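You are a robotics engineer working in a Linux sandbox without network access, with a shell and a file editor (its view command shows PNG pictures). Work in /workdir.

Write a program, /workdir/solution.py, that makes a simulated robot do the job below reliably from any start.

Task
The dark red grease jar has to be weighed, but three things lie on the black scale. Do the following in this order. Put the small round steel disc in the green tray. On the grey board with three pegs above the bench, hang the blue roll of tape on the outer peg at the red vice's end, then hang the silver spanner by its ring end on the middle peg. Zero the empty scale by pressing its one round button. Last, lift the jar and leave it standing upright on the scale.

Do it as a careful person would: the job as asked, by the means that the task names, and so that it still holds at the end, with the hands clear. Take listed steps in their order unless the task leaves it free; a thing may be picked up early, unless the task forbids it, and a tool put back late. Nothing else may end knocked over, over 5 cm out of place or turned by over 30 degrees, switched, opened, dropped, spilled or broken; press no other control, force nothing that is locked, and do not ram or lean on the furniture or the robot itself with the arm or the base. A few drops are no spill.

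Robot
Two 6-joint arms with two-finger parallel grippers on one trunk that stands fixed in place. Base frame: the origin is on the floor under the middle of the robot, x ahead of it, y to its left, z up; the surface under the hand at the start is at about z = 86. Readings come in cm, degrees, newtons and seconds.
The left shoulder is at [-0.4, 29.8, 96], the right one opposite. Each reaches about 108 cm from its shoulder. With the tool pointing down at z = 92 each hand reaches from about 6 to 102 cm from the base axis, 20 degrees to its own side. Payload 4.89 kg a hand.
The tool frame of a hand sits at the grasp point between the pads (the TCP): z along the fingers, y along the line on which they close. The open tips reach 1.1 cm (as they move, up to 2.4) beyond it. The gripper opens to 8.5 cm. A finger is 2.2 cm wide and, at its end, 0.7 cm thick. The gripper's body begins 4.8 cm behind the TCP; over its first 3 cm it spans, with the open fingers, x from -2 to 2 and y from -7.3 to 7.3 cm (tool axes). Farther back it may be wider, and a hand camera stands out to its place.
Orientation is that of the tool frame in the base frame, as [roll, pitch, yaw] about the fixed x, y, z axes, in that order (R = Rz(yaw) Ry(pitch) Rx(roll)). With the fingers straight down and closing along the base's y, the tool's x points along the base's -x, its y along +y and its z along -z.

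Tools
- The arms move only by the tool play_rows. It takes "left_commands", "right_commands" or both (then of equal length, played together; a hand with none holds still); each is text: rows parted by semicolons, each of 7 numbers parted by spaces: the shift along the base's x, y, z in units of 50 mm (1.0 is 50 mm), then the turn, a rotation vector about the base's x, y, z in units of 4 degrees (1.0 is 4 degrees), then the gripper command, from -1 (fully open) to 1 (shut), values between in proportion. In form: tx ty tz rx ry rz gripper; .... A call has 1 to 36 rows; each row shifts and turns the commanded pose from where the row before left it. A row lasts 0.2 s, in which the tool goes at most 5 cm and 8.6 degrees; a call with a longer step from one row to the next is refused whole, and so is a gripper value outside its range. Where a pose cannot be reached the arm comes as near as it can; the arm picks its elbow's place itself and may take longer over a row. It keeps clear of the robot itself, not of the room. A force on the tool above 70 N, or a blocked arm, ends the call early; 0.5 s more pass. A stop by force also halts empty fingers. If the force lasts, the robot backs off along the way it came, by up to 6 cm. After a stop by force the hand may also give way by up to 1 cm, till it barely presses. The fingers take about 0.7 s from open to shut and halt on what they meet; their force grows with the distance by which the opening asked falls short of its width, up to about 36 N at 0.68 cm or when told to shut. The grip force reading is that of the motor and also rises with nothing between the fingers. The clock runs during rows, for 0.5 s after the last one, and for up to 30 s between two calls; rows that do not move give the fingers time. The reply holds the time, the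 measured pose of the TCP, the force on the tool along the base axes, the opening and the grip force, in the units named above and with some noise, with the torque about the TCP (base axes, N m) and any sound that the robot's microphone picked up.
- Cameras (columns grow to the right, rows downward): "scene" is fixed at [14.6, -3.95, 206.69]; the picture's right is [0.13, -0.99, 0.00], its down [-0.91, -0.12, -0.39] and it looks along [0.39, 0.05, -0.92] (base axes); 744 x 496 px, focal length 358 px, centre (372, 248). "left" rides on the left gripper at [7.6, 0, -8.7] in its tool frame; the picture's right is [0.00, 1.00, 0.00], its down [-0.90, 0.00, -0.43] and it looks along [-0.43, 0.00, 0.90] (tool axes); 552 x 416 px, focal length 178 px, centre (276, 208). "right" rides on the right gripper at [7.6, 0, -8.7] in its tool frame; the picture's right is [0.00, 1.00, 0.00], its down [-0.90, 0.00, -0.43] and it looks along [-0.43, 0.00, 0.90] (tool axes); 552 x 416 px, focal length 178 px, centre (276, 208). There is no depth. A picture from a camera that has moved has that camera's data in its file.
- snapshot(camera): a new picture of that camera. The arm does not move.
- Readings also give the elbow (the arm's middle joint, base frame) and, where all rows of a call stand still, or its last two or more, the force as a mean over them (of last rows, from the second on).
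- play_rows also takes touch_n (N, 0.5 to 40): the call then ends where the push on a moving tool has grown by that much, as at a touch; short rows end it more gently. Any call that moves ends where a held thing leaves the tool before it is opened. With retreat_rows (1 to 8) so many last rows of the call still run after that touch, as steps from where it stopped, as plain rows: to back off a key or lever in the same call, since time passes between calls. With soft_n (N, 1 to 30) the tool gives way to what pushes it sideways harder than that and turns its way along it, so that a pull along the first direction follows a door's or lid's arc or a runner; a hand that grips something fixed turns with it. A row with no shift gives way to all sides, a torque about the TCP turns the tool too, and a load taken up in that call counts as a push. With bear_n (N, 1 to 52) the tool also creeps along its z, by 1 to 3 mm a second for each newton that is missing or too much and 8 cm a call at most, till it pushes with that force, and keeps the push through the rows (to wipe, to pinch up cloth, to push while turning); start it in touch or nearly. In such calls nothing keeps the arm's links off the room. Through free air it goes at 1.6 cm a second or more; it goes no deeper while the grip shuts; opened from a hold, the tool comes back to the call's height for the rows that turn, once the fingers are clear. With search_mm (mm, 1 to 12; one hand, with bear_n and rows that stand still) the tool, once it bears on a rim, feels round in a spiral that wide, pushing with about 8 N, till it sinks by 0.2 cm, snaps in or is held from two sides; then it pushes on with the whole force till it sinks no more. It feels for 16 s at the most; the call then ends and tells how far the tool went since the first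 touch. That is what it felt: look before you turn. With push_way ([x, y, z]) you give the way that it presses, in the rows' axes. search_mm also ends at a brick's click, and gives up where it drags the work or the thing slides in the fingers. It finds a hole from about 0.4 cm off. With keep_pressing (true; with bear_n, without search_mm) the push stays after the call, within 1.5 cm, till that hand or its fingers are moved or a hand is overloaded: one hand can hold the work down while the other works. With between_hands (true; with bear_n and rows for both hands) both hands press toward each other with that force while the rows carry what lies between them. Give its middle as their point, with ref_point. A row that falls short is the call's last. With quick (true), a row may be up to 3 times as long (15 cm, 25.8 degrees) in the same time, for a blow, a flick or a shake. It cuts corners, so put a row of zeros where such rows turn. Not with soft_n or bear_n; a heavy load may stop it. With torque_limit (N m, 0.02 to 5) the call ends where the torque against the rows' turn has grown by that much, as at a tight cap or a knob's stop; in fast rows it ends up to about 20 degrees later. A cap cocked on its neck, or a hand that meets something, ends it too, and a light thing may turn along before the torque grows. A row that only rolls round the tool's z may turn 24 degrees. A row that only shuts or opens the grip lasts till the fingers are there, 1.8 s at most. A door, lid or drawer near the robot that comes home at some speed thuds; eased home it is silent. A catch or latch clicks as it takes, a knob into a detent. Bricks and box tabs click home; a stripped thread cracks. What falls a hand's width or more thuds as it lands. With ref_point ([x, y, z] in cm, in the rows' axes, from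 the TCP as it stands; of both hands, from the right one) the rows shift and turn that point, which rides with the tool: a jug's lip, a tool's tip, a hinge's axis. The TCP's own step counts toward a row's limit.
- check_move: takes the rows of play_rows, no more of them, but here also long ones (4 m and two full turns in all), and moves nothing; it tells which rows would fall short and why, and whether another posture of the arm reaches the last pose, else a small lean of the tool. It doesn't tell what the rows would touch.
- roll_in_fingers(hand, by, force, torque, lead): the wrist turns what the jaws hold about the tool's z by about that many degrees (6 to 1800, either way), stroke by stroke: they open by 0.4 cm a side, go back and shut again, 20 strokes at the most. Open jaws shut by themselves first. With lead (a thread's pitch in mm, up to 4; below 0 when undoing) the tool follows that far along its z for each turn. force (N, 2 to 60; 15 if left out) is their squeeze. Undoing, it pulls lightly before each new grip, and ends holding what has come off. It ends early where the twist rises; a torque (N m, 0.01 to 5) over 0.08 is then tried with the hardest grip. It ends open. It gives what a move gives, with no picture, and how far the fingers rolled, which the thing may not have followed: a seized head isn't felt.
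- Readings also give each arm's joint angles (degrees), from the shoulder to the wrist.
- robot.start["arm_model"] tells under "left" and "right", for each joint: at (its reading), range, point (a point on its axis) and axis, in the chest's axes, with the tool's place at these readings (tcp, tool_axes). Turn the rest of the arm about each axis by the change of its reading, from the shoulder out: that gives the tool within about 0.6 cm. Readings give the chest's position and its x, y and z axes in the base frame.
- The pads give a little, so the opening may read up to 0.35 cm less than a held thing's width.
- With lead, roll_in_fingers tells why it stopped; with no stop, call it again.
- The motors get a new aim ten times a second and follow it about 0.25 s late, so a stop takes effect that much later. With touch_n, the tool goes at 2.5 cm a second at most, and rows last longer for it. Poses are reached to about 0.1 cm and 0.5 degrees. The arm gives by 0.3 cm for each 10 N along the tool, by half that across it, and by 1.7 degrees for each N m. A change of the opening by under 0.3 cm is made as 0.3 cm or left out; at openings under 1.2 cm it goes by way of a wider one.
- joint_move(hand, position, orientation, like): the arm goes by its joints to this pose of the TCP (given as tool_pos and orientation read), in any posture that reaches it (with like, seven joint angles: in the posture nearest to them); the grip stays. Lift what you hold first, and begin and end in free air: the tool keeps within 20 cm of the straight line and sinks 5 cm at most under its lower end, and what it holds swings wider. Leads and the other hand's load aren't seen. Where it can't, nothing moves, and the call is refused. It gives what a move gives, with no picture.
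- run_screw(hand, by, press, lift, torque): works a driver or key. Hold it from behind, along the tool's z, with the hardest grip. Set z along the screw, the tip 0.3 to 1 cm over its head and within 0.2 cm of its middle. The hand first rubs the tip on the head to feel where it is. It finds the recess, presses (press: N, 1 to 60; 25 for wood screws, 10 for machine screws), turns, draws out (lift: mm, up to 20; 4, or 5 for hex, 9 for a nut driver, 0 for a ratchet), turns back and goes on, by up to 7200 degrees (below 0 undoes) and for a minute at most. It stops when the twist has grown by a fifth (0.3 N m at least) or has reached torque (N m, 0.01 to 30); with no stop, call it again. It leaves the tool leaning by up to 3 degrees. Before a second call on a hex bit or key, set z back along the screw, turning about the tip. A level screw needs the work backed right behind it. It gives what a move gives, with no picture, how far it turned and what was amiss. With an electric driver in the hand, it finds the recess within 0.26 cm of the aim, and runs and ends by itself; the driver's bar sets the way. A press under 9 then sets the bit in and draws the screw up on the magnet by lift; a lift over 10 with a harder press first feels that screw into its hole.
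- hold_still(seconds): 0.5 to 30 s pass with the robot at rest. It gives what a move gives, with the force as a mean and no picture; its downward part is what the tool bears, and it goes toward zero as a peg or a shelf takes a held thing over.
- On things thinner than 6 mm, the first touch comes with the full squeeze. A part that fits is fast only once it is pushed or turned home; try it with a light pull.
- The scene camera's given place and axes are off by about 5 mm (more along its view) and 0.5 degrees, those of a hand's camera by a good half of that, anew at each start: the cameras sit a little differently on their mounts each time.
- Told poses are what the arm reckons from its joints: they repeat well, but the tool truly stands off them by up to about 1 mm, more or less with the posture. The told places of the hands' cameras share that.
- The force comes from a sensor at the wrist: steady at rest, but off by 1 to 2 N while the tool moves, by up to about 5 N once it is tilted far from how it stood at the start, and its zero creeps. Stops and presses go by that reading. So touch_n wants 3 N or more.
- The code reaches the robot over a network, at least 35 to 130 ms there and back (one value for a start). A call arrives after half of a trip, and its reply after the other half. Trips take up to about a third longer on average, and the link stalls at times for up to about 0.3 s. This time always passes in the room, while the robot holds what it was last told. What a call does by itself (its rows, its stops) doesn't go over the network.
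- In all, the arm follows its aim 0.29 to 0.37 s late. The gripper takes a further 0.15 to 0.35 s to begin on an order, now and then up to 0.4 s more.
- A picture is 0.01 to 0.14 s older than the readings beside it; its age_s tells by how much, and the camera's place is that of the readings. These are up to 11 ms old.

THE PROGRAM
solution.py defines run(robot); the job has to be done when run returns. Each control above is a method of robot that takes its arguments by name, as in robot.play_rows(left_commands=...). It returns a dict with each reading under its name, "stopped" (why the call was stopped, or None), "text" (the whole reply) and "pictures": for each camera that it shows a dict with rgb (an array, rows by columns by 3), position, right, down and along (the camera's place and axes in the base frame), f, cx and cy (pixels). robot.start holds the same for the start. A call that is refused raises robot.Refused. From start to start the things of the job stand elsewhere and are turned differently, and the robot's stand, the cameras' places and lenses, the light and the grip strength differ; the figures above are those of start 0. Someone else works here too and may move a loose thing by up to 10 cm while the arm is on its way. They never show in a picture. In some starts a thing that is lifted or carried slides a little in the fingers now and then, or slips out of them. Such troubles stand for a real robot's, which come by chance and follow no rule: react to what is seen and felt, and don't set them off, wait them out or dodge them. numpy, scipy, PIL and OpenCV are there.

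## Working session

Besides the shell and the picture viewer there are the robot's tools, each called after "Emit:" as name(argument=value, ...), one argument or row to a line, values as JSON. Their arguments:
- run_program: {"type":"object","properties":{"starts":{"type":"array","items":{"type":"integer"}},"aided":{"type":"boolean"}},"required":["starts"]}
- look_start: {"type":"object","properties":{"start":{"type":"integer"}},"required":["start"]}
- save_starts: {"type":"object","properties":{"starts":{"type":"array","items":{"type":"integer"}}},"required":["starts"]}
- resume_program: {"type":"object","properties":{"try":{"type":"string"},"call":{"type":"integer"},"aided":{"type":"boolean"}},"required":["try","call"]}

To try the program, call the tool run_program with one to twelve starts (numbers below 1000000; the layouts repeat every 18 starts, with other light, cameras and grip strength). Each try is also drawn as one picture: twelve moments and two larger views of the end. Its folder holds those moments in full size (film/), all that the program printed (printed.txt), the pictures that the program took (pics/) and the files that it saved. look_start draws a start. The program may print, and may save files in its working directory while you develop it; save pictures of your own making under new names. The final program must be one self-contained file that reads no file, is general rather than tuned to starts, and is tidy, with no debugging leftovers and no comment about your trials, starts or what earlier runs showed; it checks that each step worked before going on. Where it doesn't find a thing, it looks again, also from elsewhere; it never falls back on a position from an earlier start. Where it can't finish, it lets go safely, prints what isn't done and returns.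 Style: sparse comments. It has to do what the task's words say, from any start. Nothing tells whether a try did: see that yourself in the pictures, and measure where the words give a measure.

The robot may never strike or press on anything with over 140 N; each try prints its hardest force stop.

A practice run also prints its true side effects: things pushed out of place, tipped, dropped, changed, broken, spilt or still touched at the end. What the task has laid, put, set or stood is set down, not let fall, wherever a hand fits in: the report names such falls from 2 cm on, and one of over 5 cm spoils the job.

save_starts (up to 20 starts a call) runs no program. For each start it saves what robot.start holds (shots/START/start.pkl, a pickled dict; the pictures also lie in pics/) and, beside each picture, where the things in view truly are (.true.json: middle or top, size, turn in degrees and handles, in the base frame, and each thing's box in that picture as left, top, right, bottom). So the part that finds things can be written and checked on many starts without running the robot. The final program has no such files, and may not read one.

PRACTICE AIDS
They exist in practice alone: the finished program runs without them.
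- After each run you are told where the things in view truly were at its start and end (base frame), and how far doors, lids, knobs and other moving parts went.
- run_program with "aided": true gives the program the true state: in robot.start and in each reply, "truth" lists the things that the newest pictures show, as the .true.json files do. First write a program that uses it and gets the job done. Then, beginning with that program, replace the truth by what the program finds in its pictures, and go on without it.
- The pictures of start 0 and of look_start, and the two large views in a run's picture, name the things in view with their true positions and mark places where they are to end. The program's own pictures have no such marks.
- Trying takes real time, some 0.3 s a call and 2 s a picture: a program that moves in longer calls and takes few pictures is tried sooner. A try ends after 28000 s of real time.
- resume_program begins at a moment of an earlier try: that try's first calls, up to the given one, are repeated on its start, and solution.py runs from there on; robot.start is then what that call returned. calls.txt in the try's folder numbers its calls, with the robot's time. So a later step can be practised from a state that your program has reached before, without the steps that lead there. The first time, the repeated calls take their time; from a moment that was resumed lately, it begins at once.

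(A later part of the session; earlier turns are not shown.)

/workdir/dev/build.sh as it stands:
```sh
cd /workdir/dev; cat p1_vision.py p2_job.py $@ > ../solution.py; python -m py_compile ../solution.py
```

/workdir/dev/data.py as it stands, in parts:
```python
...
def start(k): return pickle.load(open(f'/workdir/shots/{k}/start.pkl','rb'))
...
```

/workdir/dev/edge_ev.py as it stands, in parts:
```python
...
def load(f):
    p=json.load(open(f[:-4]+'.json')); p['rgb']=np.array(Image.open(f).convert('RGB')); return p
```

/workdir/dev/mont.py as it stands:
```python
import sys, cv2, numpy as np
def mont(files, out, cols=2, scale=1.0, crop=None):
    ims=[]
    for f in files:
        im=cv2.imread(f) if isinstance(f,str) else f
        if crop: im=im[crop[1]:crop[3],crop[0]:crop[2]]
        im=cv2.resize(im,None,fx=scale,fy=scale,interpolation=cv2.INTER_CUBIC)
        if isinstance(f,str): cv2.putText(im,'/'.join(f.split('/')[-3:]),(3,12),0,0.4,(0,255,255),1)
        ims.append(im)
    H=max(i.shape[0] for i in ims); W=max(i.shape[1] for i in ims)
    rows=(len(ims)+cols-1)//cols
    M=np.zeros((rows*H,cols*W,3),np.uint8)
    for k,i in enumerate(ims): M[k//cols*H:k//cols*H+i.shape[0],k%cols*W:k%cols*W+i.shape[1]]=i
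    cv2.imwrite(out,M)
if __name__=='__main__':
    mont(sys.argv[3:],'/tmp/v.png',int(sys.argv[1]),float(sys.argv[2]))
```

Emit:
run_program(
  starts=[300,301,302,303,304,305,306,307,308,309,310,311],
)

```text
start 300: the program ran to its end; ended at 973 s after 488 calls; force stops 0; side effects: good tray tipped; good tray was pushed out of place; good tray was dropped, not set down; setting disc was dropped, not set down; picture: runs/039_start300/film.png
truly, at the start (base frame, cm): steel setting disc middle [30.5, -16.8, 88.3], turned -14.0 degrees; green pass tray middle [45.4, -32.9, 87.5], turned -90.0 degrees; insulating tape middle [32.3, -6.2, 88.7], turned -96.0 degrees; right peg top [98.0, -12.0, 132.3], turned -90.0 degrees; spanner middle [45.2, -9.7, 88.2], turned -99.0 degrees; middle peg top [98.0, 4.0, 132.3], turned -90.0 degrees; parts scale tare button middle [27.8, -15.5, 87.9], slid to -0.0 (shut 0.0, open 0.2); grease jar middle [31.8, 18.5, 93.5], turned 86.0 degrees; parts scale pan top [38.2, -10.0, 87.8], turned -90.0 degrees; blue rag middle [59.9, -34.4, 86.3], its own corners [[54.0, -29.5, 86.1], [53.9, -30.0, 86.3], [54.1, -30.1, 86.5], [54.4, -29.6, 86.6]], 27% lying open; parts scale middle [36.4, -10.0, 86.9], turned -90.0 degrees; gauge plunger middle [75.0, 1.0, 98.5], slid to -0.0 (shut 0.0, open 4.0)
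truly, at the end (base frame, cm): steel setting disc middle [64.6, -12.2, 86.5], turned 135.0 degrees; green pass tray middle [129.3, -69.2, 5.0], turned 55.0 degrees; insulating tape middle [32.3, -6.2, 88.7], turned -96.0 degrees; right peg top [98.0, -12.0, 132.3], turned -90.0 degrees; spanner middle [45.2, -9.7, 88.2], turned -99.0 degrees; middle peg top [98.0, 4.0, 132.3], turned -90.0 degrees; parts scale tare button middle [27.8, -15.5, 87.9], slid to -0.0 (shut 0.0, open 0.2); grease jar middle [31.8, 18.5, 93.5], turned 86.0 degrees; parts scale pan top [38.2, -10.0, 87.8], turned -90.0 degrees
truly, parts that move: parts scale tare button slides from 0 (shut) to 2 (open) mm: -0 at the start, -0 to -0 on the way, -0 at the end; gauge plunger slides from 0 (shut) to 40 (open) mm: -0 at the start, -0 to -0 on the way, -0 at the end; hand valve lever turns from -20 (shut) to 20 (open) degrees: -20 at the start, -20 to -20 on the way, -20 at the end; throttle knob turns from -90 (shut) to 90 (open) degrees: 90 at the start, 90 to 90 on the way, 90 at the end; test cylinder rod slides from 0 (shut) to 60 (open) mm: 0 at the start, 0 to 0 on the way, 0 at the end; vice jaw slides from 0 (shut) to 80 (open) mm: -0 at the start, -0 to -0 on the way, -0 at the end; vice screw bar turns from 0 (shut) to 200 (open) degrees: -0 at the start, -0 to -0 on the way, -0 at the end
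Trying again: the disc slipped out of the fingers.
Trying again: the hand met something on its way down.
Trying again: the hand met something on its way down.
Trying again: the disc slipped out of the fingers.
Giving up: the tray was not found. Not done: put the disc in the tray; hang the tape on the outer peg; hang the spanner on the middle peg; zero the scale; stand the jar on the scale.

start 301: the program ran to its end; ended at 355 s after 203 calls; force stops 0; side effects: none; picture: runs/039_start301/film.png
truly, at the start (base frame, cm): steel setting disc middle [43.5, -20.6, 88.3], turned 71.0 degrees; green pass tray middle [70.6, -16.4, 87.5], turned 159.0 degrees; insulating tape middle [41.8, -9.8, 88.7], turned 173.0 degrees; right peg top [93.0, -17.0, 132.3], turned -90.0 degrees; spanner middle [52.9, -13.4, 88.2], turned 110.0 degrees; middle peg top [93.0, -1.0, 132.3], turned -90.0 degrees; parts scale tare button middle [37.2, -20.5, 87.9], slid to -0.0 (shut 0.0, open 0.2); grease jar middle [44.2, 17.3, 93.5], turned -2.0 degrees; parts scale pan top [47.6, -15.0, 87.8], turned -90.0 degrees
truly, at the end (base frame, cm): steel setting disc middle [71.1, -16.6, 86.9], turned 104.0 degrees; green pass tray middle [70.6, -16.4, 87.5], turned 159.0 degrees; insulating tape middle [92.7, -17.0, 130.6], turned -87.0 degrees; right peg top [93.0, -17.0, 132.3], turned -90.0 degrees; spanner middle [91.6, -1.2, 124.1], turned -124.0 degrees; middle peg top [93.0, -1.0, 132.3], turned -90.0 degrees; parts scale tare button middle [37.2, -20.5, 87.9], slid to -0.0 (shut 0.0, open 0.2); grease jar middle [47.6, -15.1, 95.3], turned -2.0 degrees; parts scale pan top [47.6, -15.0, 87.8], turned -90.0 degrees
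truly, parts that move: parts scale tare button slides from 0 (shut) to 2 (open) mm: -0 at the start, -0 to 1.6 on the way, -0 at the end; gauge plunger slides from 0 (shut) to 40 (open) mm: -0 at the start, -0 to -0 on the way, -0 at the end; hand valve lever turns from -20 (shut) to 20 (open) degrees: -20 at the start, -20 to -20 on the way, -20 at the end; throttle knob turns from -90 (shut) to 90 (open) degrees: 90 at the start, 90 to 90 on the way, 90 at the end; test cylinder rod slides from 0 (shut) to 60 (open) mm: 0 at the start, 0 to 0 on the way, 0 at the end; red air valve lever turns from 90 (shut) to 0 (open) degrees: 0 at the start, 0 to 0 on the way, 0 at the end; vice jaw slides from 0 (shut) to 80 (open) mm: -0 at the start, -0 to -0 on the way, -0 at the end; vice screw bar turns from 0 (shut) to 200 (open) degrees: -0 at the start, -0 to -0 on the way, -0 at the end
Trying again: the spanner does not lie as expected.
Done.

start 302: the program ran to its end; ended at 294 s after 184 calls; force stops 0; side effects: none; picture: runs/039_start302/film.png
truly, at the start (base frame, cm): steel setting disc middle [49.3, -13.5, 88.3], turned -91.0 degrees; green pass tray middle [91.8, -17.8, 87.5], turned 180.0 degrees; insulating tape middle [48.5, -6.0, 88.7], turned 99.0 degrees; right peg top [98.0, -12.0, 132.3], turned -90.0 degrees; spanner middle [56.6, -11.8, 88.2], turned 98.0 degrees; middle peg top [98.0, 4.0, 132.3], turned -90.0 degrees; parts scale tare button middle [39.9, -15.5, 87.9], slid to -0.0 (shut 0.0, open 0.2); grease jar middle [36.4, 15.2, 93.5], turned 33.0 degrees; parts scale pan top [50.3, -10.0, 87.8], turned -90.0 degrees
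truly, at the end (base frame, cm): steel setting disc middle [91.3, -17.7, 86.9], turned -44.0 degrees; green pass tray middle [91.8, -17.8, 87.5], turned 180.0 degrees; insulating tape middle [97.4, -12.1, 130.6], turned -91.0 degrees; right peg top [98.0, -12.0, 132.3], turned -90.0 degrees; spanner middle [96.3, 4.0, 124.1], turned -176.0 degrees; middle peg top [98.0, 4.0, 132.3], turned -90.0 degrees; parts scale tare button middle [39.9, -15.5, 87.9], slid to -0.0 (shut 0.0, open 0.2); grease jar middle [50.2, -10.2, 95.3], turned 33.0 degrees; parts scale pan top [50.3, -10.0, 87.8], turned -90.0 degrees
truly, parts that move: parts scale tare button slides from 0 (shut) to 2 (open) mm: -0 at the start, -0 to 1.2 on the way, -0 at the end; gauge plunger slides from 0 (shut) to 40 (open) mm: -0 at the start, -0 to -0 on the way, -0 at the end; hand valve lever turns from -20 (shut) to 20 (open) degrees: -20 at the start, -20 to -20 on the way, -20 at the end; throttle knob turns from -90 (shut) to 90 (open) degrees: 90 at the start, 90 to 90 on the way, 90 at the end; test cylinder rod slides from 0 (shut) to 60 (open) mm: 0 at the start, 0 to 0 on the way, 0 at the end; red air valve lever turns from 90 (shut) to 0 (open) degrees: 0 at the start, 0 to 0 on the way, 0 at the end; vice jaw slides from 0 (shut) to 80 (open) mm: -0 at the start, -0 to -0 on the way, -0 at the end; vice screw bar turns from 0 (shut) to 200 (open) degrees: -0 at the start, -0 to -0 on the way, -0 at the end
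Done.

start 303: the program ran to its end; ended at 344 s after 190 calls; force stops 0; side effects: none; picture: runs/039_start303/film.png
truly, at the start (base frame, cm): steel setting disc middle [48.7, -17.0, 88.3], turned 13.0 degrees; green pass tray middle [92.2, -7.6, 87.5], turned 165.0 degrees; insulating tape middle [43.8, -6.2, 88.7], turned -85.0 degrees; right peg top [93.0, -12.0, 132.3], turned -90.0 degrees; spanner middle [53.9, -10.0, 88.2], turned -90.0 degrees; middle peg top [93.0, 4.0, 132.3], turned -90.0 degrees; parts scale tare button middle [39.0, -15.5, 87.9], slid to -0.0 (shut 0.0, open 0.2); grease jar middle [47.8, 19.1, 93.5], turned 176.0 degrees; parts scale pan top [49.4, -10.0, 87.8], turned -90.0 degrees
truly, at the end (base frame, cm): steel setting disc middle [91.2, -7.5, 86.9], turned 15.0 degrees; green pass tray middle [92.2, -7.6, 87.5], turned 165.0 degrees; insulating tape middle [92.7, -12.0, 130.6], turned 89.0 degrees; right peg top [93.0, -12.0, 132.3], turned -90.0 degrees; spanner middle [91.8, 4.1, 124.1], turned 151.0 degrees; middle peg top [93.0, 4.0, 132.3], turned -90.0 degrees; parts scale tare button middle [39.0, -15.5, 87.9], slid to -0.0 (shut 0.0, open 0.2); grease jar middle [49.5, -10.0, 95.3], turned 175.0 degrees; parts scale pan top [49.4, -10.0, 87.8], turned -90.0 degrees
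truly, parts that move: parts scale tare button slides from 0 (shut) to 2 (open) mm: -0 at the start, -0 to 1.1 on the way, -0 at the end; gauge plunger slides from 0 (shut) to 40 (open) mm: -0 at the start, -0 to -0 on the way, -0 at the end; hand valve lever turns from -20 (shut) to 20 (open) degrees: -20 at the start, -20 to -20 on the way, -20 at the end; throttle knob turns from -90 (shut) to 90 (open) degrees: 90 at the start, 90 to 90 on the way, 90 at the end; test cylinder rod slides from 0 (shut) to 60 (open) mm: 0 at the start, 0 to 0 on the way, 0 at the end; vice jaw slides from 0 (shut) to 80 (open) mm: -0 at the start, -0 to -0 on the way, -0 at the end; vice screw bar turns from 0 (shut) to 200 (open) degrees: -0 at the start, -0 to -0 on the way, -0 at the end
Done.

start 304: the program ran to its end; ended at 290 s after 182 calls; force stops 0; side effects: none; picture: runs/039_start304/film.png
truly, at the start (base frame, cm): steel setting disc middle [33.1, -16.5, 88.3], turned 127.0 degrees; green pass tray middle [75.2, -21.9, 87.5], turned 30.0 degrees; insulating tape middle [35.0, -6.1, 88.7], turned 156.0 degrees; right peg top [93.0, -17.0, 132.3], turned -90.0 degrees; spanner middle [44.3, -11.7, 88.2], turned -90.0 degrees; middle peg top [93.0, -1.0, 132.3], turned -90.0 degrees; parts scale tare button middle [29.4, -17.2, 87.9], slid to -0.0 (shut 0.0, open 0.2); grease jar middle [34.0, 16.8, 93.5], turned -91.0 degrees; parts scale pan top [39.8, -11.7, 87.8], turned -90.0 degrees
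truly, at the end (base frame, cm): steel setting disc middle [75.2, -21.6, 86.9], turned 108.0 degrees; green pass tray middle [75.2, -21.9, 87.5], turned 30.0 degrees; insulating tape middle [92.4, -17.0, 130.6], turned -88.0 degrees; right peg top [93.0, -17.0, 132.3], turned -90.0 degrees; spanner middle [91.7, -1.2, 124.1], turned -133.0 degrees; middle peg top [93.0, -1.0, 132.3], turned -90.0 degrees; parts scale tare button middle [29.4, -17.2, 87.9], slid to -0.0 (shut 0.0, open 0.2); grease jar middle [39.7, -11.6, 95.3], turned -91.0 degrees; parts scale pan top [39.8, -11.7, 87.8], turned -90.0 degrees
truly, parts that move: parts scale tare button slides from 0 (shut) to 2 (open) mm: -0 at the start, -0 to 1.3 on the way, -0 at the end; gauge plunger slides from 0 (shut) to 40 (open) mm: -0 at the start, -0 to -0 on the way, -0 at the end; hand valve lever turns from -20 (shut) to 20 (open) degrees: -20 at the start, -20 to -20 on the way, -20 at the end; throttle knob turns from -90 (shut) to 90 (open) degrees: 90 at the start, 90 to 90 on the way, 90 at the end; test cylinder rod slides from 0 (shut) to 60 (open) mm: 0 at the start, 0 to 0 on the way, 0 at the end; vice jaw slides from 0 (shut) to 80 (open) mm: -0 at the start, -0 to -0 on the way, -0 at the end; vice screw bar turns from 0 (shut) to 200 (open) degrees: -0 at the start, -0 to -0 on the way, -0 at the end
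Done.

start 305: the program ran to its end; ended at 318 s after 191 calls; force stops 0; side effects: none; picture: runs/039_start305/film.png
truly, at the start (base frame, cm): steel setting disc middle [36.4, -14.0, 88.3], turned -90.0 degrees; green pass tray middle [76.6, -14.8, 87.5], turned 10.0 degrees; insulating tape middle [36.3, -7.3, 88.7], turned -174.0 degrees; right peg top [98.0, -12.0, 132.3], turned -90.0 degrees; spanner middle [46.9, -10.9, 88.2], turned -83.0 degrees; middle peg top [98.0, 4.0, 132.3], turned -90.0 degrees; parts scale tare button middle [29.5, -15.5, 87.9], slid to -0.0 (shut 0.0, open 0.2); grease jar middle [43.7, 15.0, 93.5], turned 75.0 degrees; parts scale pan top [39.9, -10.0, 87.8], turned -90.0 degrees
truly, at the end (base frame, cm): steel setting disc middle [76.5, -14.5, 86.9], turned 40.0 degrees; green pass tray middle [76.6, -14.8, 87.5], turned 10.0 degrees; insulating tape middle [97.2, -12.0, 130.6], turned -54.0 degrees; right peg top [98.0, -12.0, 132.3], turned -90.0 degrees; spanner middle [96.3, 4.0, 124.1], turned 156.0 degrees; middle peg top [98.0, 4.0, 132.3], turned -90.0 degrees; parts scale tare button middle [29.5, -15.5, 87.9], slid to -0.0 (shut 0.0, open 0.2); grease jar middle [40.2, -9.8, 95.3], turned 75.0 degrees; parts scale pan top [39.9, -10.0, 87.8], turned -90.0 degrees
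truly, parts that move: parts scale tare button slides from 0 (shut) to 2 (open) mm: -0 at the start, -0 to 1.2 on the way, -0 at the end; gauge plunger slides from 0 (shut) to 40 (open) mm: -0 at the start, -0 to -0 on the way, -0 at the end; hand valve lever turns from -20 (shut) to 20 (open) degrees: -20 at the start, -20 to -20 on the way, -20 at the end; throttle knob turns from -90 (shut) to 90 (open) degrees: 90 at the start, 90 to 90 on the way, 90 at the end; red air valve lever turns from 90 (shut) to 0 (open) degrees: 0 at the start, 0 to 0 on the way, 0 at the end; test cylinder rod slides from 0 (shut) to 60 (open) mm: 0 at the start, 0 to 0 on the way, 0 at the end; vice jaw slides from 0 (shut) to 80 (open) mm: -0 at the start, -0 to -0 on the way, -0 at the end; vice screw bar turns from 0 (shut) to 200 (open) degrees: -0 at the start, -0 to -0 on the way, -0 at the end
Trying again: the spanner does not lie as expected.
Done.

start 306: the program ran to its end; ended at 294 s after 180 calls; force stops 0; side effects: none; picture: runs/039_start306/film.png
truly, at the start (base frame, cm): steel setting disc middle [30.3, -12.7, 88.3], turned -120.0 degrees; green pass tray middle [72.7, -18.7, 87.5], turned -151.0 degrees; insulating tape middle [29.1, -4.2, 88.7], turned 166.0 degrees; right peg top [93.0, -12.0, 132.3], turned -90.0 degrees; spanner middle [40.4, -9.2, 88.2], turned -108.0 degrees; middle peg top [93.0, 4.0, 132.3], turned -90.0 degrees; parts scale tare button middle [26.1, -15.5, 87.9], slid to -0.0 (shut 0.0, open 0.2); grease jar middle [24.5, 13.9, 93.5], turned -13.0 degrees; parts scale pan top [36.5, -10.0, 87.8], turned -90.0 degrees
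truly, at the end (base frame, cm): steel setting disc middle [72.7, -18.8, 86.9], turned 172.0 degrees; green pass tray middle [72.7, -18.7, 87.5], turned -151.0 degrees; insulating tape middle [92.6, -12.0, 130.6], turned -88.0 degrees; right peg top [93.0, -12.0, 132.3], turned -90.0 degrees; spanner middle [91.6, 4.0, 124.1], turned 158.0 degrees; middle peg top [93.0, 4.0, 132.3], turned -90.0 degrees; parts scale tare button middle [26.1, -15.5, 87.9], slid to -0.0 (shut 0.0, open 0.2); grease jar middle [36.7, -9.9, 95.3], turned -13.0 degrees; parts scale pan top [36.5, -10.0, 87.8], turned -90.0 degrees
truly, parts that move: parts scale tare button slides from 0 (shut) to 2 (open) mm: -0 at the start, -0 to 1.2 on the way, -0 at the end; gauge plunger slides from 0 (shut) to 40 (open) mm: -0 at the start, -0 to -0 on the way, -0 at the end; hand valve lever turns from -20 (shut) to 20 (open) degrees: -20 at the start, -20 to -20 on the way, -20 at the end; throttle knob turns from -90 (shut) to 90 (open) degrees: 90 at the start, 90 to 90 on the way, 90 at the end; test cylinder rod slides from 0 (shut) to 60 (open) mm: 0 at the start, 0 to 0 on the way, 0 at the end; vice jaw slides from 0 (shut) to 80 (open) mm: -0 at the start, -0 to -0 on the way, -0 at the end; vice screw bar turns from 0 (shut) to 200 (open) degrees: -0 at the start, -0 to -0 on the way, -0 at the end
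Done.

start 307: the program ran to its end; ended at 290 s after 178 calls; force stops 0; side effects: none; picture: runs/039_start307/film.png
truly, at the start (base frame, cm): steel setting disc middle [39.5, -7.2, 88.3], turned 180.0 degrees; green pass tray middle [64.6, -18.9, 87.5], turned 165.0 degrees; insulating tape middle [41.3, -0.5, 88.7], turned -90.0 degrees; right peg top [98.0, -12.0, 132.3], turned -90.0 degrees; spanner middle [51.3, -3.0, 88.2], turned -79.0 degrees; middle peg top [98.0, 4.0, 132.3], turned -90.0 degrees; grease jar middle [44.5, 17.6, 93.5], turned 152.0 degrees; parts scale pan top [44.8, -4.5, 87.8], turned -90.0 degrees
truly, at the end (base frame, cm): steel setting disc middle [64.6, -18.8, 86.9], turned 60.0 degrees; green pass tray middle [64.6, -18.9, 87.5], turned 165.0 degrees; insulating tape middle [97.4, -12.0, 130.6], turned 90.0 degrees; right peg top [98.0, -12.0, 132.3], turned -90.0 degrees; spanner middle [96.3, 3.8, 124.1], turned -130.0 degrees; middle peg top [98.0, 4.0, 132.3], turned -90.0 degrees; grease jar middle [44.7, -4.5, 95.3], turned 153.0 degrees; parts scale pan top [44.8, -4.5, 87.8], turned -90.0 degrees
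truly, parts that move: gauge plunger slides from 0 (shut) to 40 (open) mm: -0 at the start, -0 to -0 on the way, -0 at the end; hand valve lever turns from -20 (shut) to 20 (open) degrees: -20 at the start, -20 to -20 on the way, -20 at the end; throttle knob turns from -90 (shut) to 90 (open) degrees: 90 at the start, 90 to 90 on the way, 90 at the end; test cylinder rod slides from 0 (shut) to 60 (open) mm: 0 at the start, 0 to 0 on the way, 0 at the end; vice jaw slides from 0 (shut) to 80 (open) mm: -0 at the start, -0 to -0 on the way, -0 at the end; vice screw bar turns from 0 (shut) to 200 (open) degrees: -0 at the start, -0 to -0 on the way, -0 at the end; parts scale tare button slides from 0 (shut) to 2 (open) mm: -0 at the start, -0 to 1.6 on the way, -0 at the end
Done.

start 308: the program ran to its end; ended at 300 s after 179 calls; force stops 0; side effects: none; picture: runs/039_start308/film.png
truly, at the start (base frame, cm): steel setting disc middle [27.1, -12.9, 88.3], turned 27.0 degrees; green pass tray middle [61.1, -10.7, 87.5], turned 78.0 degrees; insulating tape middle [27.2, -5.3, 88.7], turned -27.0 degrees; right peg top [93.0, -12.0, 132.3], turned -90.0 degrees; spanner middle [36.8, -10.0, 88.2], turned -90.0 degrees; middle peg top [93.0, 4.0, 132.3], turned -90.0 degrees; parts scale tare button middle [21.9, -15.5, 87.9], slid to -0.0 (shut 0.0, open 0.2); grease jar middle [48.6, 11.1, 93.5], turned 132.0 degrees; parts scale pan top [32.3, -10.0, 87.8], turned -90.0 degrees
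truly, at the end (base frame, cm): steel setting disc middle [61.2, -10.7, 86.9], turned 116.0 degrees; green pass tray middle [61.1, -10.7, 87.5], turned 78.0 degrees; insulating tape middle [92.4, -12.0, 130.6], turned 92.0 degrees; right peg top [93.0, -12.0, 132.3], turned -90.0 degrees; spanner middle [91.7, 4.0, 124.1], turned 158.0 degrees; middle peg top [93.0, 4.0, 132.3], turned -90.0 degrees; parts scale tare button middle [21.9, -15.5, 87.9], slid to -0.0 (shut 0.0, open 0.2); grease jar middle [32.6, -9.9, 95.3], turned 132.0 degrees; parts scale pan top [32.3, -10.0, 87.8], turned -90.0 degrees
truly, parts that move: parts scale tare button slides from 0 (shut) to 2 (open) mm: -0 at the start, -0 to 1.4 on the way, -0 at the end; gauge plunger slides from 0 (shut) to 40 (open) mm: -0 at the start, -0 to -0 on the way, -0 at the end; hand valve lever turns from -20 (shut) to 20 (open) degrees: -20 at the start, -20 to -20 on the way, -20 at the end; throttle knob turns from -90 (shut) to 90 (open) degrees: 90 at the start, 90 to 90 on the way, 90 at the end; test cylinder rod slides from 0 (shut) to 60 (open) mm: 0 at the start, 0 to 0 on the way, 0 at the end; vice jaw slides from 0 (shut) to 80 (open) mm: -0 at the start, -0 to -0 on the way, -0 at the end; vice screw bar turns from 0 (shut) to 200 (open) degrees: -0 at the start, -0 to -0 on the way, -0 at the end
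Done.

start 309: the program ran to its end; ended at 292 s after 180 calls; force stops 0; side effects: none; picture: runs/039_start309/film.png
truly, at the start (base frame, cm): steel setting disc middle [38.0, -9.7, 88.3], turned 10.0 degrees; green pass tray middle [73.1, -18.9, 87.5], turned 77.0 degrees; insulating tape middle [32.4, -0.9, 88.7], turned 85.0 degrees; right peg top [93.0, -12.0, 132.3], turned -90.0 degrees; spanner middle [44.3, -4.5, 88.2], turned -90.0 degrees; middle peg top [93.0, 4.0, 132.3], turned -90.0 degrees; parts scale tare button middle [29.4, -10.0, 87.9], slid to -0.0 (shut 0.0, open 0.2); grease jar middle [35.6, 17.8, 93.5], turned 76.0 degrees; parts scale pan top [39.8, -4.5, 87.8], turned -90.0 degrees
truly, at the end (base frame, cm): steel setting disc middle [72.9, -18.9, 86.9], turned -38.0 degrees; green pass tray middle [73.1, -18.9, 87.5], turned 77.0 degrees; insulating tape middle [92.6, -12.0, 130.6], turned -90.0 degrees; right peg top [93.0, -12.0, 132.3], turned -90.0 degrees; spanner middle [91.4, 4.1, 124.1], turned 155.0 degrees; middle peg top [93.0, 4.0, 132.3], turned -90.0 degrees; parts scale tare button middle [29.4, -10.0, 87.9], slid to -0.0 (shut 0.0, open 0.2); grease jar middle [39.8, -4.4, 95.3], turned 77.0 degrees; parts scale pan top [39.8, -4.5, 87.8], turned -90.0 degrees
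truly, parts that move: parts scale tare button slides from 0 (shut) to 2 (open) mm: -0 at the start, -0 to 1.6 on the way, -0 at the end; gauge plunger slides from 0 (shut) to 40 (open) mm: -0 at the start, -0 to -0 on the way, -0 at the end; hand valve lever turns from -20 (shut) to 20 (open) degrees: -20 at the start, -20 to -20 on the way, -20 at the end; throttle knob turns from -90 (shut) to 90 (open) degrees: 90 at the start, 90 to 90 on the way, 90 at the end; test cylinder rod slides from 0 (shut) to 60 (open) mm: 0 at the start, 0 to 0 on the way, 0 at the end; vice jaw slides from 0 (shut) to 80 (open) mm: -0 at the start, -0 to -0 on the way, -0 at the end; vice screw bar turns from 0 (shut) to 200 (open) degrees: -0 at the start, -0 to -0 on the way, -0 at the end
Done.

start 310: the program ran to its end; ended at 338 s after 200 calls; force stops 0; side effects: none; picture: runs/039_start310/film.png
truly, at the start (base frame, cm): steel setting disc middle [38.5, -13.5, 88.3], turned -2.0 degrees; green pass tray middle [83.3, -20.1, 87.5], turned -103.0 degrees; insulating tape middle [38.2, -4.3, 88.7], turned -8.0 degrees; right peg top [93.0, -12.0, 132.3], turned -90.0 degrees; spanner middle [48.0, -10.0, 88.2], turned -90.0 degrees; middle peg top [93.0, 4.0, 132.3], turned -90.0 degrees; parts scale tare button middle [33.1, -15.5, 87.9], slid to -0.0 (shut 0.0, open 0.2); grease jar middle [37.9, 7.5, 93.5], turned 0.0 degrees; parts scale pan top [43.5, -10.0, 87.8], turned -90.0 degrees
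truly, at the end (base frame, cm): steel setting disc middle [83.4, -20.1, 86.9], turned 16.0 degrees; green pass tray middle [83.3, -20.1, 87.5], turned -103.0 degrees; insulating tape middle [92.5, -12.0, 130.6], turned -91.0 degrees; right peg top [93.0, -12.0, 132.3], turned -90.0 degrees; spanner middle [91.5, 4.0, 124.1], turned -176.0 degrees; middle peg top [93.0, 4.0, 132.3], turned -90.0 degrees; parts scale tare button middle [33.1, -15.5, 87.9], slid to -0.0 (shut 0.0, open 0.2); grease jar middle [43.4, -10.1, 95.3], turned 0.0 degrees; parts scale pan top [43.5, -10.0, 87.8], turned -90.0 degrees
truly, parts that move: parts scale tare button slides from 0 (shut) to 2 (open) mm: -0 at the start, -0 to 1.3 on the way, -0 at the end; gauge plunger slides from 0 (shut) to 40 (open) mm: -0 at the start, -0 to -0 on the way, -0 at the end; hand valve lever turns from -20 (shut) to 20 (open) degrees: -20 at the start, -20 to -20 on the way, -20 at the end; throttle knob turns from -90 (shut) to 90 (open) degrees: 90 at the start, 90 to 90 on the way, 90 at the end; test cylinder rod slides from 0 (shut) to 60 (open) mm: 0 at the start, 0 to 0 on the way, 0 at the end; vice jaw slides from 0 (shut) to 80 (open) mm: -0 at the start, -0 to -0 on the way, -0 at the end; vice screw bar turns from 0 (shut) to 200 (open) degrees: -0 at the start, -0 to -0 on the way, -0 at the end
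Trying again: the disc slipped out of the fingers.
Done.

start 311: the program ran to its end; ended at 275 s after 180 calls; force stops 0; side effects: none; picture: runs/039_start311/film.png
truly, at the start (base frame, cm): steel setting disc middle [30.7, -19.4, 88.3], turned -22.0 degrees; green pass tray middle [62.8, -17.0, 87.5], turned -108.0 degrees; insulating tape middle [29.3, -10.7, 88.7], turned 95.0 degrees; right peg top [98.0, -17.0, 132.3], turned -90.0 degrees; spanner middle [42.6, -13.5, 88.2], turned 75.0 degrees; middle peg top [98.0, -1.0, 132.3], turned -90.0 degrees; parts scale tare button middle [26.7, -20.5, 87.9], slid to -0.0 (shut 0.0, open 0.2); grease jar middle [52.5, 5.5, 93.5], turned -28.0 degrees; parts scale pan top [37.1, -15.0, 87.8], turned -90.0 degrees
truly, at the end (base frame, cm): steel setting disc middle [62.6, -17.3, 86.9], turned 18.0 degrees; green pass tray middle [62.8, -17.0, 87.5], turned -108.0 degrees; insulating tape middle [97.6, -17.0, 130.6], turned -89.0 degrees; right peg top [98.0, -17.0, 132.3], turned -90.0 degrees; spanner middle [96.8, -1.0, 124.1], turned 169.0 degrees; middle peg top [98.0, -1.0, 132.3], turned -90.0 degrees; parts scale tare button middle [26.7, -20.5, 87.9], slid to -0.0 (shut 0.0, open 0.2); grease jar middle [37.1, -15.2, 95.3], turned -28.0 degrees; parts scale pan top [37.1, -15.0, 87.8], turned -90.0 degrees
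truly, parts that move: parts scale tare button slides from 0 (shut) to 2 (open) mm: -0 at the start, -0 to 1.7 on the way, -0 at the end; gauge plunger slides from 0 (shut) to 40 (open) mm: -0 at the start, -0 to -0 on the way, -0 at the end; hand valve lever turns from -20 (shut) to 20 (open) degrees: -20 at the start, -20 to -20 on the way, -20 at the end; throttle knob turns from -90 (shut) to 90 (open) degrees: 90 at the start, 90 to 90 on the way, 90 at the end; test cylinder rod slides from 0 (shut) to 60 (open) mm: 0 at the start, 0 to 0 on the way, 0 at the end; vice jaw slides from 0 (shut) to 80 (open) mm: -0 at the start, -0 to -0 on the way, -0 at the end; vice screw bar turns from 0 (shut) to 200 (open) degrees: -0 at the start, -0 to -0 on the way, -0 at the end
Done.
```

View /workdir/runs/039_start300/film.png

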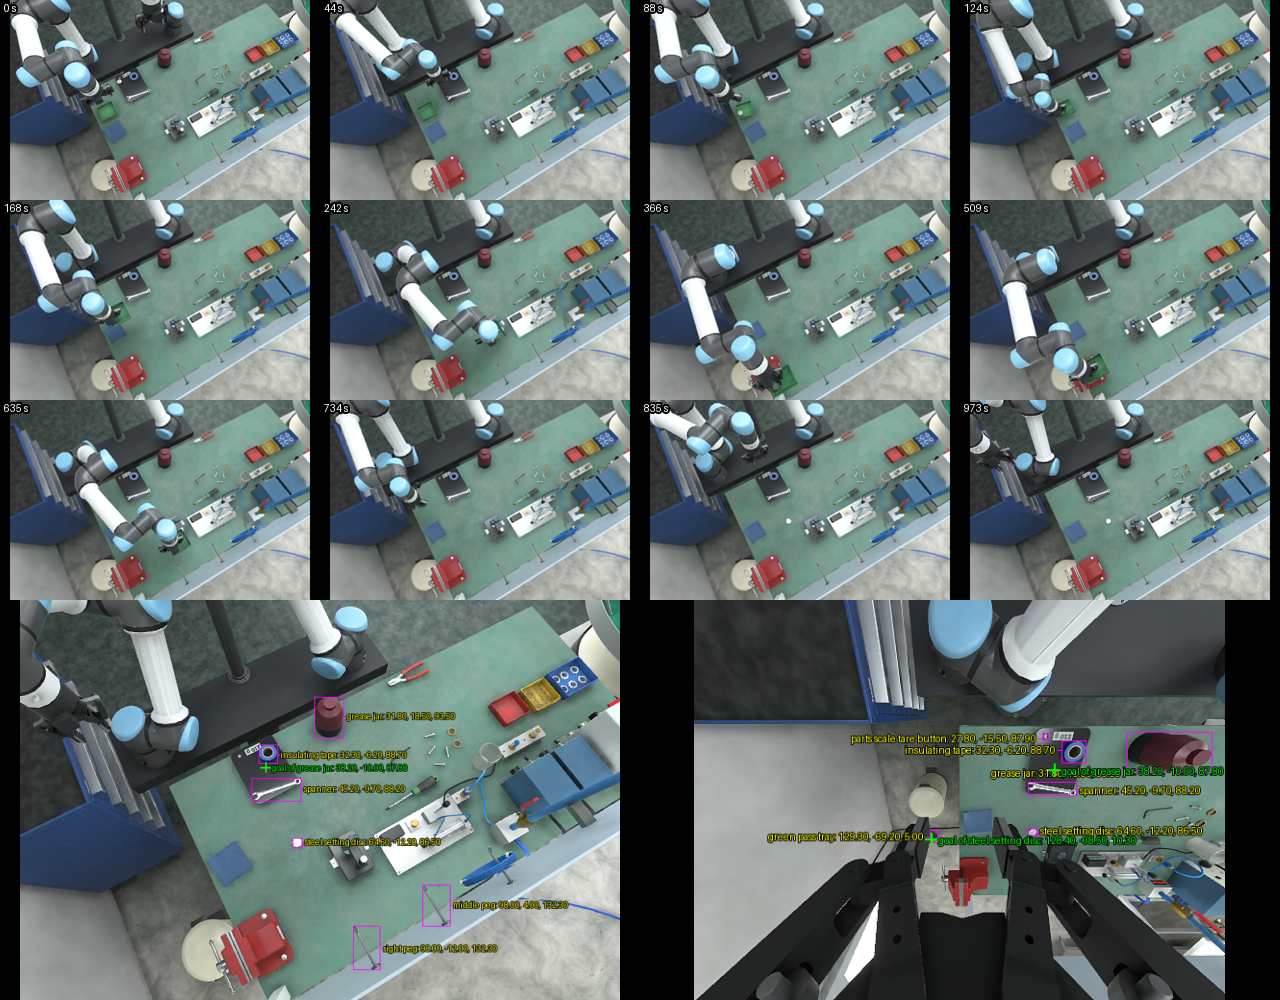

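```bash
cd /workdir && cmp solution.py dev/final_v5.py && cd runs/039_start300 && python - <<'EOF'
import glob, json, numpy as np
snaps=[l.split() for l in open('calls.txt') if 'snapshot' in l]
fs=sorted(f for f in glob.glob('pics/*.json') if '/000_' not in f)
print(len(snaps),len(fs))
for s,f in list(zip(snaps,fs))[:75]:
    d=json.load(open(f)); print(s[0],s[1],f[5:-5],np.round(d['position'],1),np.round(d['along'],2))
EOF
```

```text
129 129
4 10.5 005_right [ 56.1 -24.9 148.9] [ 0.57  0.06 -0.82]
6 12.8 007_right [ 56.2   3.1 148.9] [ 0.57  0.05 -0.82]
9 16.6 011_right [ 80.3   9.6 137.8] [ 0.59  0.05 -0.8 ]
12 19.2 014_right [ 80.1  -2.4 137.8] [ 0.6   0.05 -0.8 ]
15 21.6 017_right [ 80.2  -6.4 137.9] [ 0.6   0.05 -0.8 ]
18 24.4 021_right [ 80.2 -18.4 137.8] [ 0.6   0.06 -0.8 ]
21 27.8 025_right [ 67.  -24.8 129.1] [-0.01  0.05 -1.  ]
23 30.3 027_right [ 67.    7.1 129. ] [-0.01  0.05 -1.  ]
26 39.3 031_right [ 36.1 -10.4 118. ] [ 0.43  0.   -0.9 ]
29 42.0 034_right [ 36.1  -9.9 112. ] [ 0.43 -0.   -0.9 ]
31 43.7 037_right [ 30.4 -16.6 112. ] [ 0.43  0.   -0.9 ]
32 43.9 038_scene [ 88.8 -16.7 208.3] [-0.25  0.14 -0.96]
36 49.6 043_right [ 22.8 -15.2 104.1] [ 0.41 -0.08 -0.91]
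38 52.9 045_right [ 22.7 -15.2 100.6] [ 0.43 -0.07 -0.9 ]
47 72.7 058_right [ 42.3 -37.9 106.4] [ 0.33  0.27 -0.9 ]
51 82.9 063_right [ 48.  -33.1 114.1] [ 0.43  0.   -0.9 ]
57 92.3 070_right [ 36.1  -9.9 118. ] [ 0.43  0.   -0.9 ]
61 102.4 076_right [ 46.5 -33.  114.1] [ 0.43 -0.   -0.9 ]
62 102.5 077_scene [ 88.8 -16.7 208.3] [-0.25  0.14 -0.96]
66 110.5 082_right [ 36.2 -37.6 102.4] [ 0.43 -0.   -0.9 ]
68 113.8 084_right [ 36.3 -37.5  98.8] [ 0.43  0.   -0.9 ]
76 128.9 094_right [ 39.4 -28.1 106.4] [ 0.33 -0.27 -0.9 ]
80 139.9 100_right [ 45.1 -33.  112.1] [ 0.43 -0.   -0.9 ]
84 146.3 104_right [ 54.6 -21.3 112. ] [ 0.43  0.   -0.9 ]
86 148.0 107_right [ 63.2 -18.9 112. ] [ 0.43  0.   -0.9 ]
87 148.2 108_scene [ 88.8 -16.7 208.3] [-0.25  0.14 -0.96]
91 158.3 113_right [ 42.8 -32.  111.9] [ 0.43  0.01 -0.9 ]
95 166.4 117_right [ 51.7 -29.3 113.4] [ 0.43  0.   -0.9 ]
99 171.6 122_right [ 60.5 -27.9 112. ] [ 0.43  0.   -0.9 ]
103 180.4 127_right [ 58.  -32.1 114.2] [ 0.43  0.   -0.9 ]
107 189.4 131_right [ 67.1 -30.9 114.2] [ 0.43 -0.   -0.9 ]
111 195.6 136_right [ 76.4 -29.7 121.3] [ 0.43 -0.   -0.9 ]
115 204.0 141_right [ 27.9 -32.  112. ] [ 0.43 -0.   -0.9 ]
117 205.7 143_right [ 37.  -29.5 112. ] [ 0.42 -0.   -0.91]
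119 207.5 145_right [ 45.6 -27.  112. ] [ 0.43  0.   -0.9 ]
121 209.8 147_right [ 43.  -12.  112.1] [ 0.42 -0.   -0.91]
123 212.1 149_right [ 52.2  -0.  112. ] [ 0.43  0.   -0.9 ]
127 221.4 154_right [ 61.    2.6 113.2] [ 0.42 -0.01 -0.91]
131 227.2 159_right [ 58.  -12.  111.9] [ 0.43  0.   -0.9 ]
135 234.8 163_right [ 66.6  -9.6 113.4] [ 0.43  0.01 -0.9 ]
150 275.4 181_right [ 36.2  -9.8 118. ] [ 0.43  0.   -0.9 ]
154 283.3 185_right [ 44.  -37.5 124.1] [ 0.43  0.   -0.9 ]
155 283.5 186_scene [ 88.8 -16.7 208.3] [-0.25  0.14 -0.96]
161 300.9 193_right [ 36.5 -37.2 102.4] [ 0.43  0.01 -0.9 ]
163 304.2 195_right [ 36.6 -37.2  98.7] [ 0.43  0.   -0.9 ]
172 326.3 205_right [ 39.4 -28.1 106.4] [ 0.33 -0.28 -0.9 ]
176 334.9 209_right [ 45.3 -33.  121.5] [ 0.42  0.   -0.91]
180 340.7 214_right [ 55.6 -33.8 124.4] [ 0.43  0.   -0.9 ]
184 346.3 218_right [ 67.5 -33.8 124.3] [ 0.43  0.   -0.9 ]
185 346.5 219_scene [ 88.8 -16.7 208.3] [-0.25  0.14 -0.96]
189 351.9 223_right [ 72.1 -32.6 124.3] [ 0.43  0.   -0.9 ]
193 358.1 227_right [ 77.6 -33.9 122. ] [ 0.64 -0.   -0.76]
197 364.2 231_right [ 81.8 -32.1 117.7] [ 0.89  0.   -0.45]
201 378.2 236_right [ 43.  -32.  112.2] [ 0.43  0.   -0.9 ]
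205 387.9 241_right [ 51.  -29.6 117.1] [ 0.43  0.   -0.9 ]
209 399.1 245_right [ 61.3 -28.3 112.3] [ 0.43 -0.   -0.9 ]
213 407.7 249_right [ 58.  -32.  121.4] [ 0.43 -0.   -0.9 ]
217 414.6 254_right [ 68.6 -31.3 124.3] [ 0.43  0.   -0.9 ]
221 420.8 258_right [ 73.7 -31.2 122.1] [ 0.64 -0.   -0.76]
225 429.4 262_right [ 27.9 -32.  112. ] [ 0.43 -0.   -0.9 ]
227 431.1 264_right [ 36.  -29.7 112. ] [ 0.43  0.   -0.91]
231 437.3 269_right [ 44.1 -27.4 116.4] [ 0.43  0.01 -0.9 ]
235 442.6 273_right [ 43. -12. 112.] [ 0.43  0.   -0.9 ]
237 444.4 275_right [ 50.9  -9.6 112. ] [ 0.43  0.   -0.9 ]
241 453.8 279_right [ 59.   -7.2 116.3] [ 0.43 -0.   -0.9 ]
245 464.0 284_right [ 57.9 -12.  112.1] [ 0.43  0.   -0.9 ]
249 471.8 288_right [ 65.8  -9.6 120.3] [ 0.43 -0.   -0.9 ]
253 479.5 292_right [ 69.6  -8.7 118. ] [ 0.65  0.   -0.76]
257 488.0 297_right [ 27.9 -12.  112. ] [ 0.43  0.   -0.9 ]
259 490.4 299_right [ 36.    1.3 111.9] [ 0.43  0.   -0.9 ]
261 492.7 301_right [ 43.9  14.8 111.9] [ 0.43 -0.   -0.9 ]
265 502.9 305_right [ 72.9 -31.9 124.3] [ 0.43 -0.   -0.9 ]
269 509.1 310_right [ 78.2 -33.2 122.1] [ 0.65 -0.   -0.76]
273 514.9 314_right [ 83.2 -33.8 117.7] [ 0.89  0.   -0.45]
277 525.9 318_right [ 72.9 -12.  115.3] [ 0.43  0.   -0.9 ]
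```

```bash
cd /workdir/dev && sed -n 47,80p ../runs/039_start300/calls.txt | tr '\n' ';'; python -c "
from mont import mont
d='../runs/039_start300/pics/'
mont([d+f'{n}_right.png' for n in ('045','058','063','076','082','084','094','100','104')],'/tmp/a.png',3,1)
"
```

```text
47 72.7 s snapshot;48 75.5 s play_rows;49 77.4 s play_rows;50 82.8 s play_rows;51 82.9 s snapshot;52 84.9 s play_rows;53 86.6 s play_rows;54 88.4 s play_rows;55 90.9 s play_rows;56 92.2 s play_rows;57 92.3 s snapshot;58 94.2 s play_rows;59 97.1 s play_rows;60 102.2 s play_rows;61 102.4 s snapshot;62 102.5 s snapshot;63 105.8 s play_rows;64 107.6 s play_rows;65 110.3 s play_rows;66 110.5 s snapshot;67 113.7 s play_rows;68 113.8 s snapshot;69 115.6 s play_rows;70 117.2 s play_rows;71 118.2 s play_rows;72 124.0 s play_rows;73 125.5 s play_rows;74 126.9 s play_rows;75 128.8 s play_rows;76 128.9 s snapshot;77 131.7 s play_rows;78 133.6 s play_rows;79 139.8 s play_rows;80 139.9 s snapshot;
```

View /tmp/a.png

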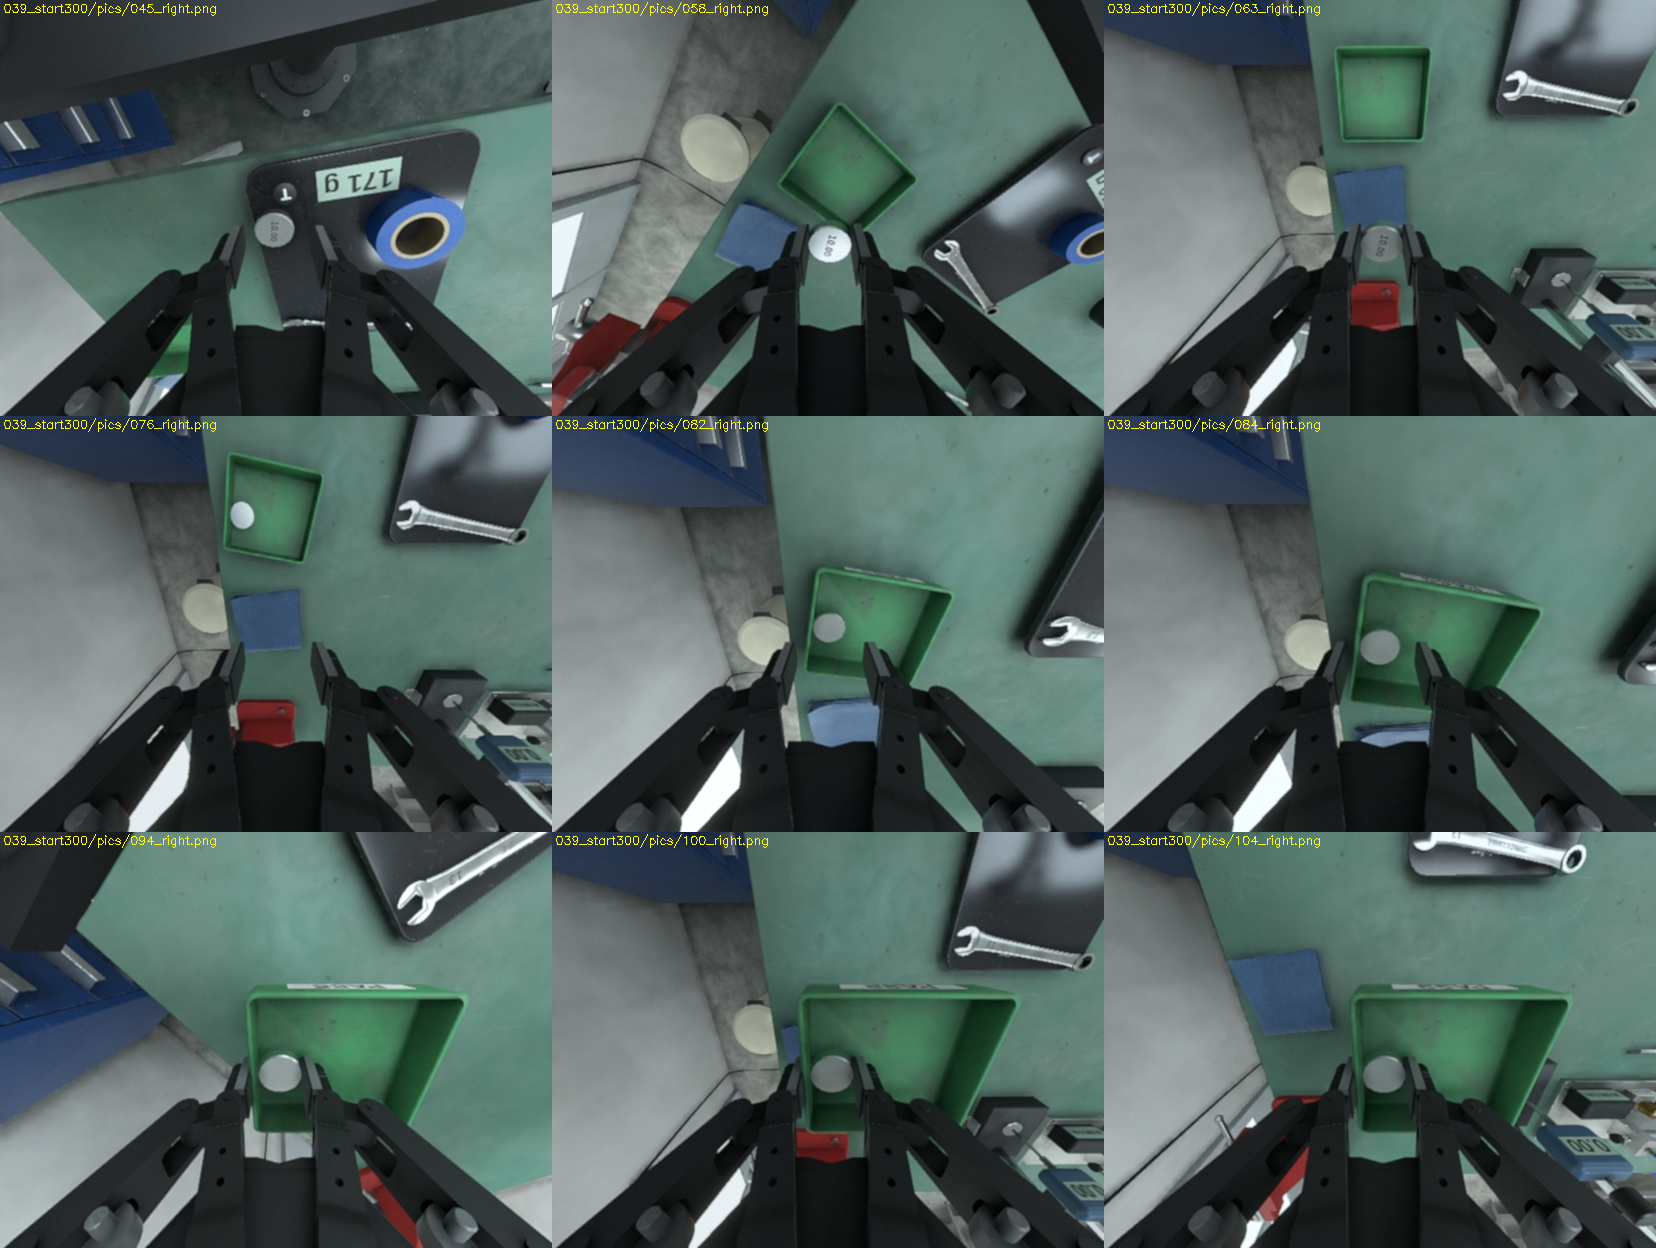

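```bash
cd /workdir/dev && cat > x_e.py <<'EOF'
def run(robot):
    print(robot.start['right_tool_pos'], robot.start['right_opening'])
    robot.hold_still(seconds=1)
EOF
sh build.sh x_e.py; grep -h -A1 "set_opening 0 " ../runs/0[12]*/log.txt | grep "set_opening 0 " | awk '{print $NF}' | awk '$1>2.6 && $1<3.9' | sort -n | uniq -c
```

```text
      1 3.03
      8 3.04
      3 3.07
      5 3.08
      1 3.10
      9 3.12
      1 3.13
      2 3.14
     12 3.15
      8 3.16
      6 3.17
```

Emit:
resume_program(
  try="039_start300",
  call=57,
)

```text
start 300: the program ran to its end; ended at 94 s after 1 calls; force stops 0; side effects: setting disc was dropped, not set down; steel setting disc was let fall 27 cm into its place; picture: runs/040_start300/film.png
truly, at the start (base frame, cm): steel setting disc middle [30.5, -16.8, 88.3], turned -14.0 degrees; green pass tray middle [45.4, -32.9, 87.5], turned -90.0 degrees; insulating tape middle [32.3, -6.2, 88.7], turned -96.0 degrees; right peg top [98.0, -12.0, 132.3], turned -90.0 degrees; spanner middle [45.2, -9.7, 88.2], turned -99.0 degrees; middle peg top [98.0, 4.0, 132.3], turned -90.0 degrees; parts scale tare button middle [27.8, -15.5, 87.9], slid to -0.0 (shut 0.0, open 0.2); grease jar middle [31.8, 18.5, 93.5], turned 86.0 degrees; parts scale pan top [38.2, -10.0, 87.8], turned -90.0 degrees; blue rag middle [59.9, -34.4, 86.3], its own corners [[54.0, -29.5, 86.1], [53.9, -30.0, 86.3], [54.1, -30.1, 86.5], [54.4, -29.6, 86.6]], 27% lying open; parts scale middle [36.4, -10.0, 86.9], turned -90.0 degrees; gauge plunger middle [75.0, 1.0, 98.5], slid to -0.0 (shut 0.0, open 4.0)
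truly, at the end (base frame, cm): steel setting disc middle [44.1, -37.7, 86.9], turned 3.0 degrees; green pass tray middle [44.1, -34.0, 87.5], turned -100.0 degrees; insulating tape middle [32.3, -6.2, 88.7], turned -96.0 degrees; right peg top [98.0, -12.0, 132.3], turned -90.0 degrees; spanner middle [45.2, -9.7, 88.2], turned -99.0 degrees; middle peg top [98.0, 4.0, 132.3], turned -90.0 degrees; parts scale tare button middle [27.8, -15.5, 87.9], slid to -0.0 (shut 0.0, open 0.2); grease jar middle [31.8, 18.5, 93.5], turned 86.0 degrees; parts scale pan top [38.2, -10.0, 87.8], turned -90.0 degrees; parts scale middle [36.4, -10.0, 86.9], turned -90.0 degrees; gauge plunger middle [75.0, 1.0, 98.5], slid to -0.0 (shut 0.0, open 4.0); blue rag middle [59.9, -34.4, 86.3], its own corners [[54.0, -29.5, 86.1], [53.9, -30.0, 86.3], [54.1, -30.1, 86.5], [54.4, -29.6, 86.6]], 27% lying open
truly, parts that move: parts scale tare button slides from 0 (shut) to 2 (open) mm: -0 at the start, -0 to -0 on the way, -0 at the end; gauge plunger slides from 0 (shut) to 40 (open) mm: -0 at the start, -0 to -0 on the way, -0 at the end; hand valve lever turns from -20 (shut) to 20 (open) degrees: -20 at the start, -20 to -20 on the way, -20 at the end; throttle knob turns from -90 (shut) to 90 (open) degrees: 90 at the start, 90 to 90 on the way, 90 at the end; test cylinder rod slides from 0 (shut) to 60 (open) mm: 0 at the start, 0 to 0 on the way, 0 at the end; vice jaw slides from 0 (shut) to 80 (open) mm: -0 at the start, -0 to -0 on the way, -0 at the end; vice screw bar turns from 0 (shut) to 200 (open) degrees: -0 at the start, -0 to -0 on the way, -0 at the end
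[43.74, -9.9, 109.3] 4.83
```

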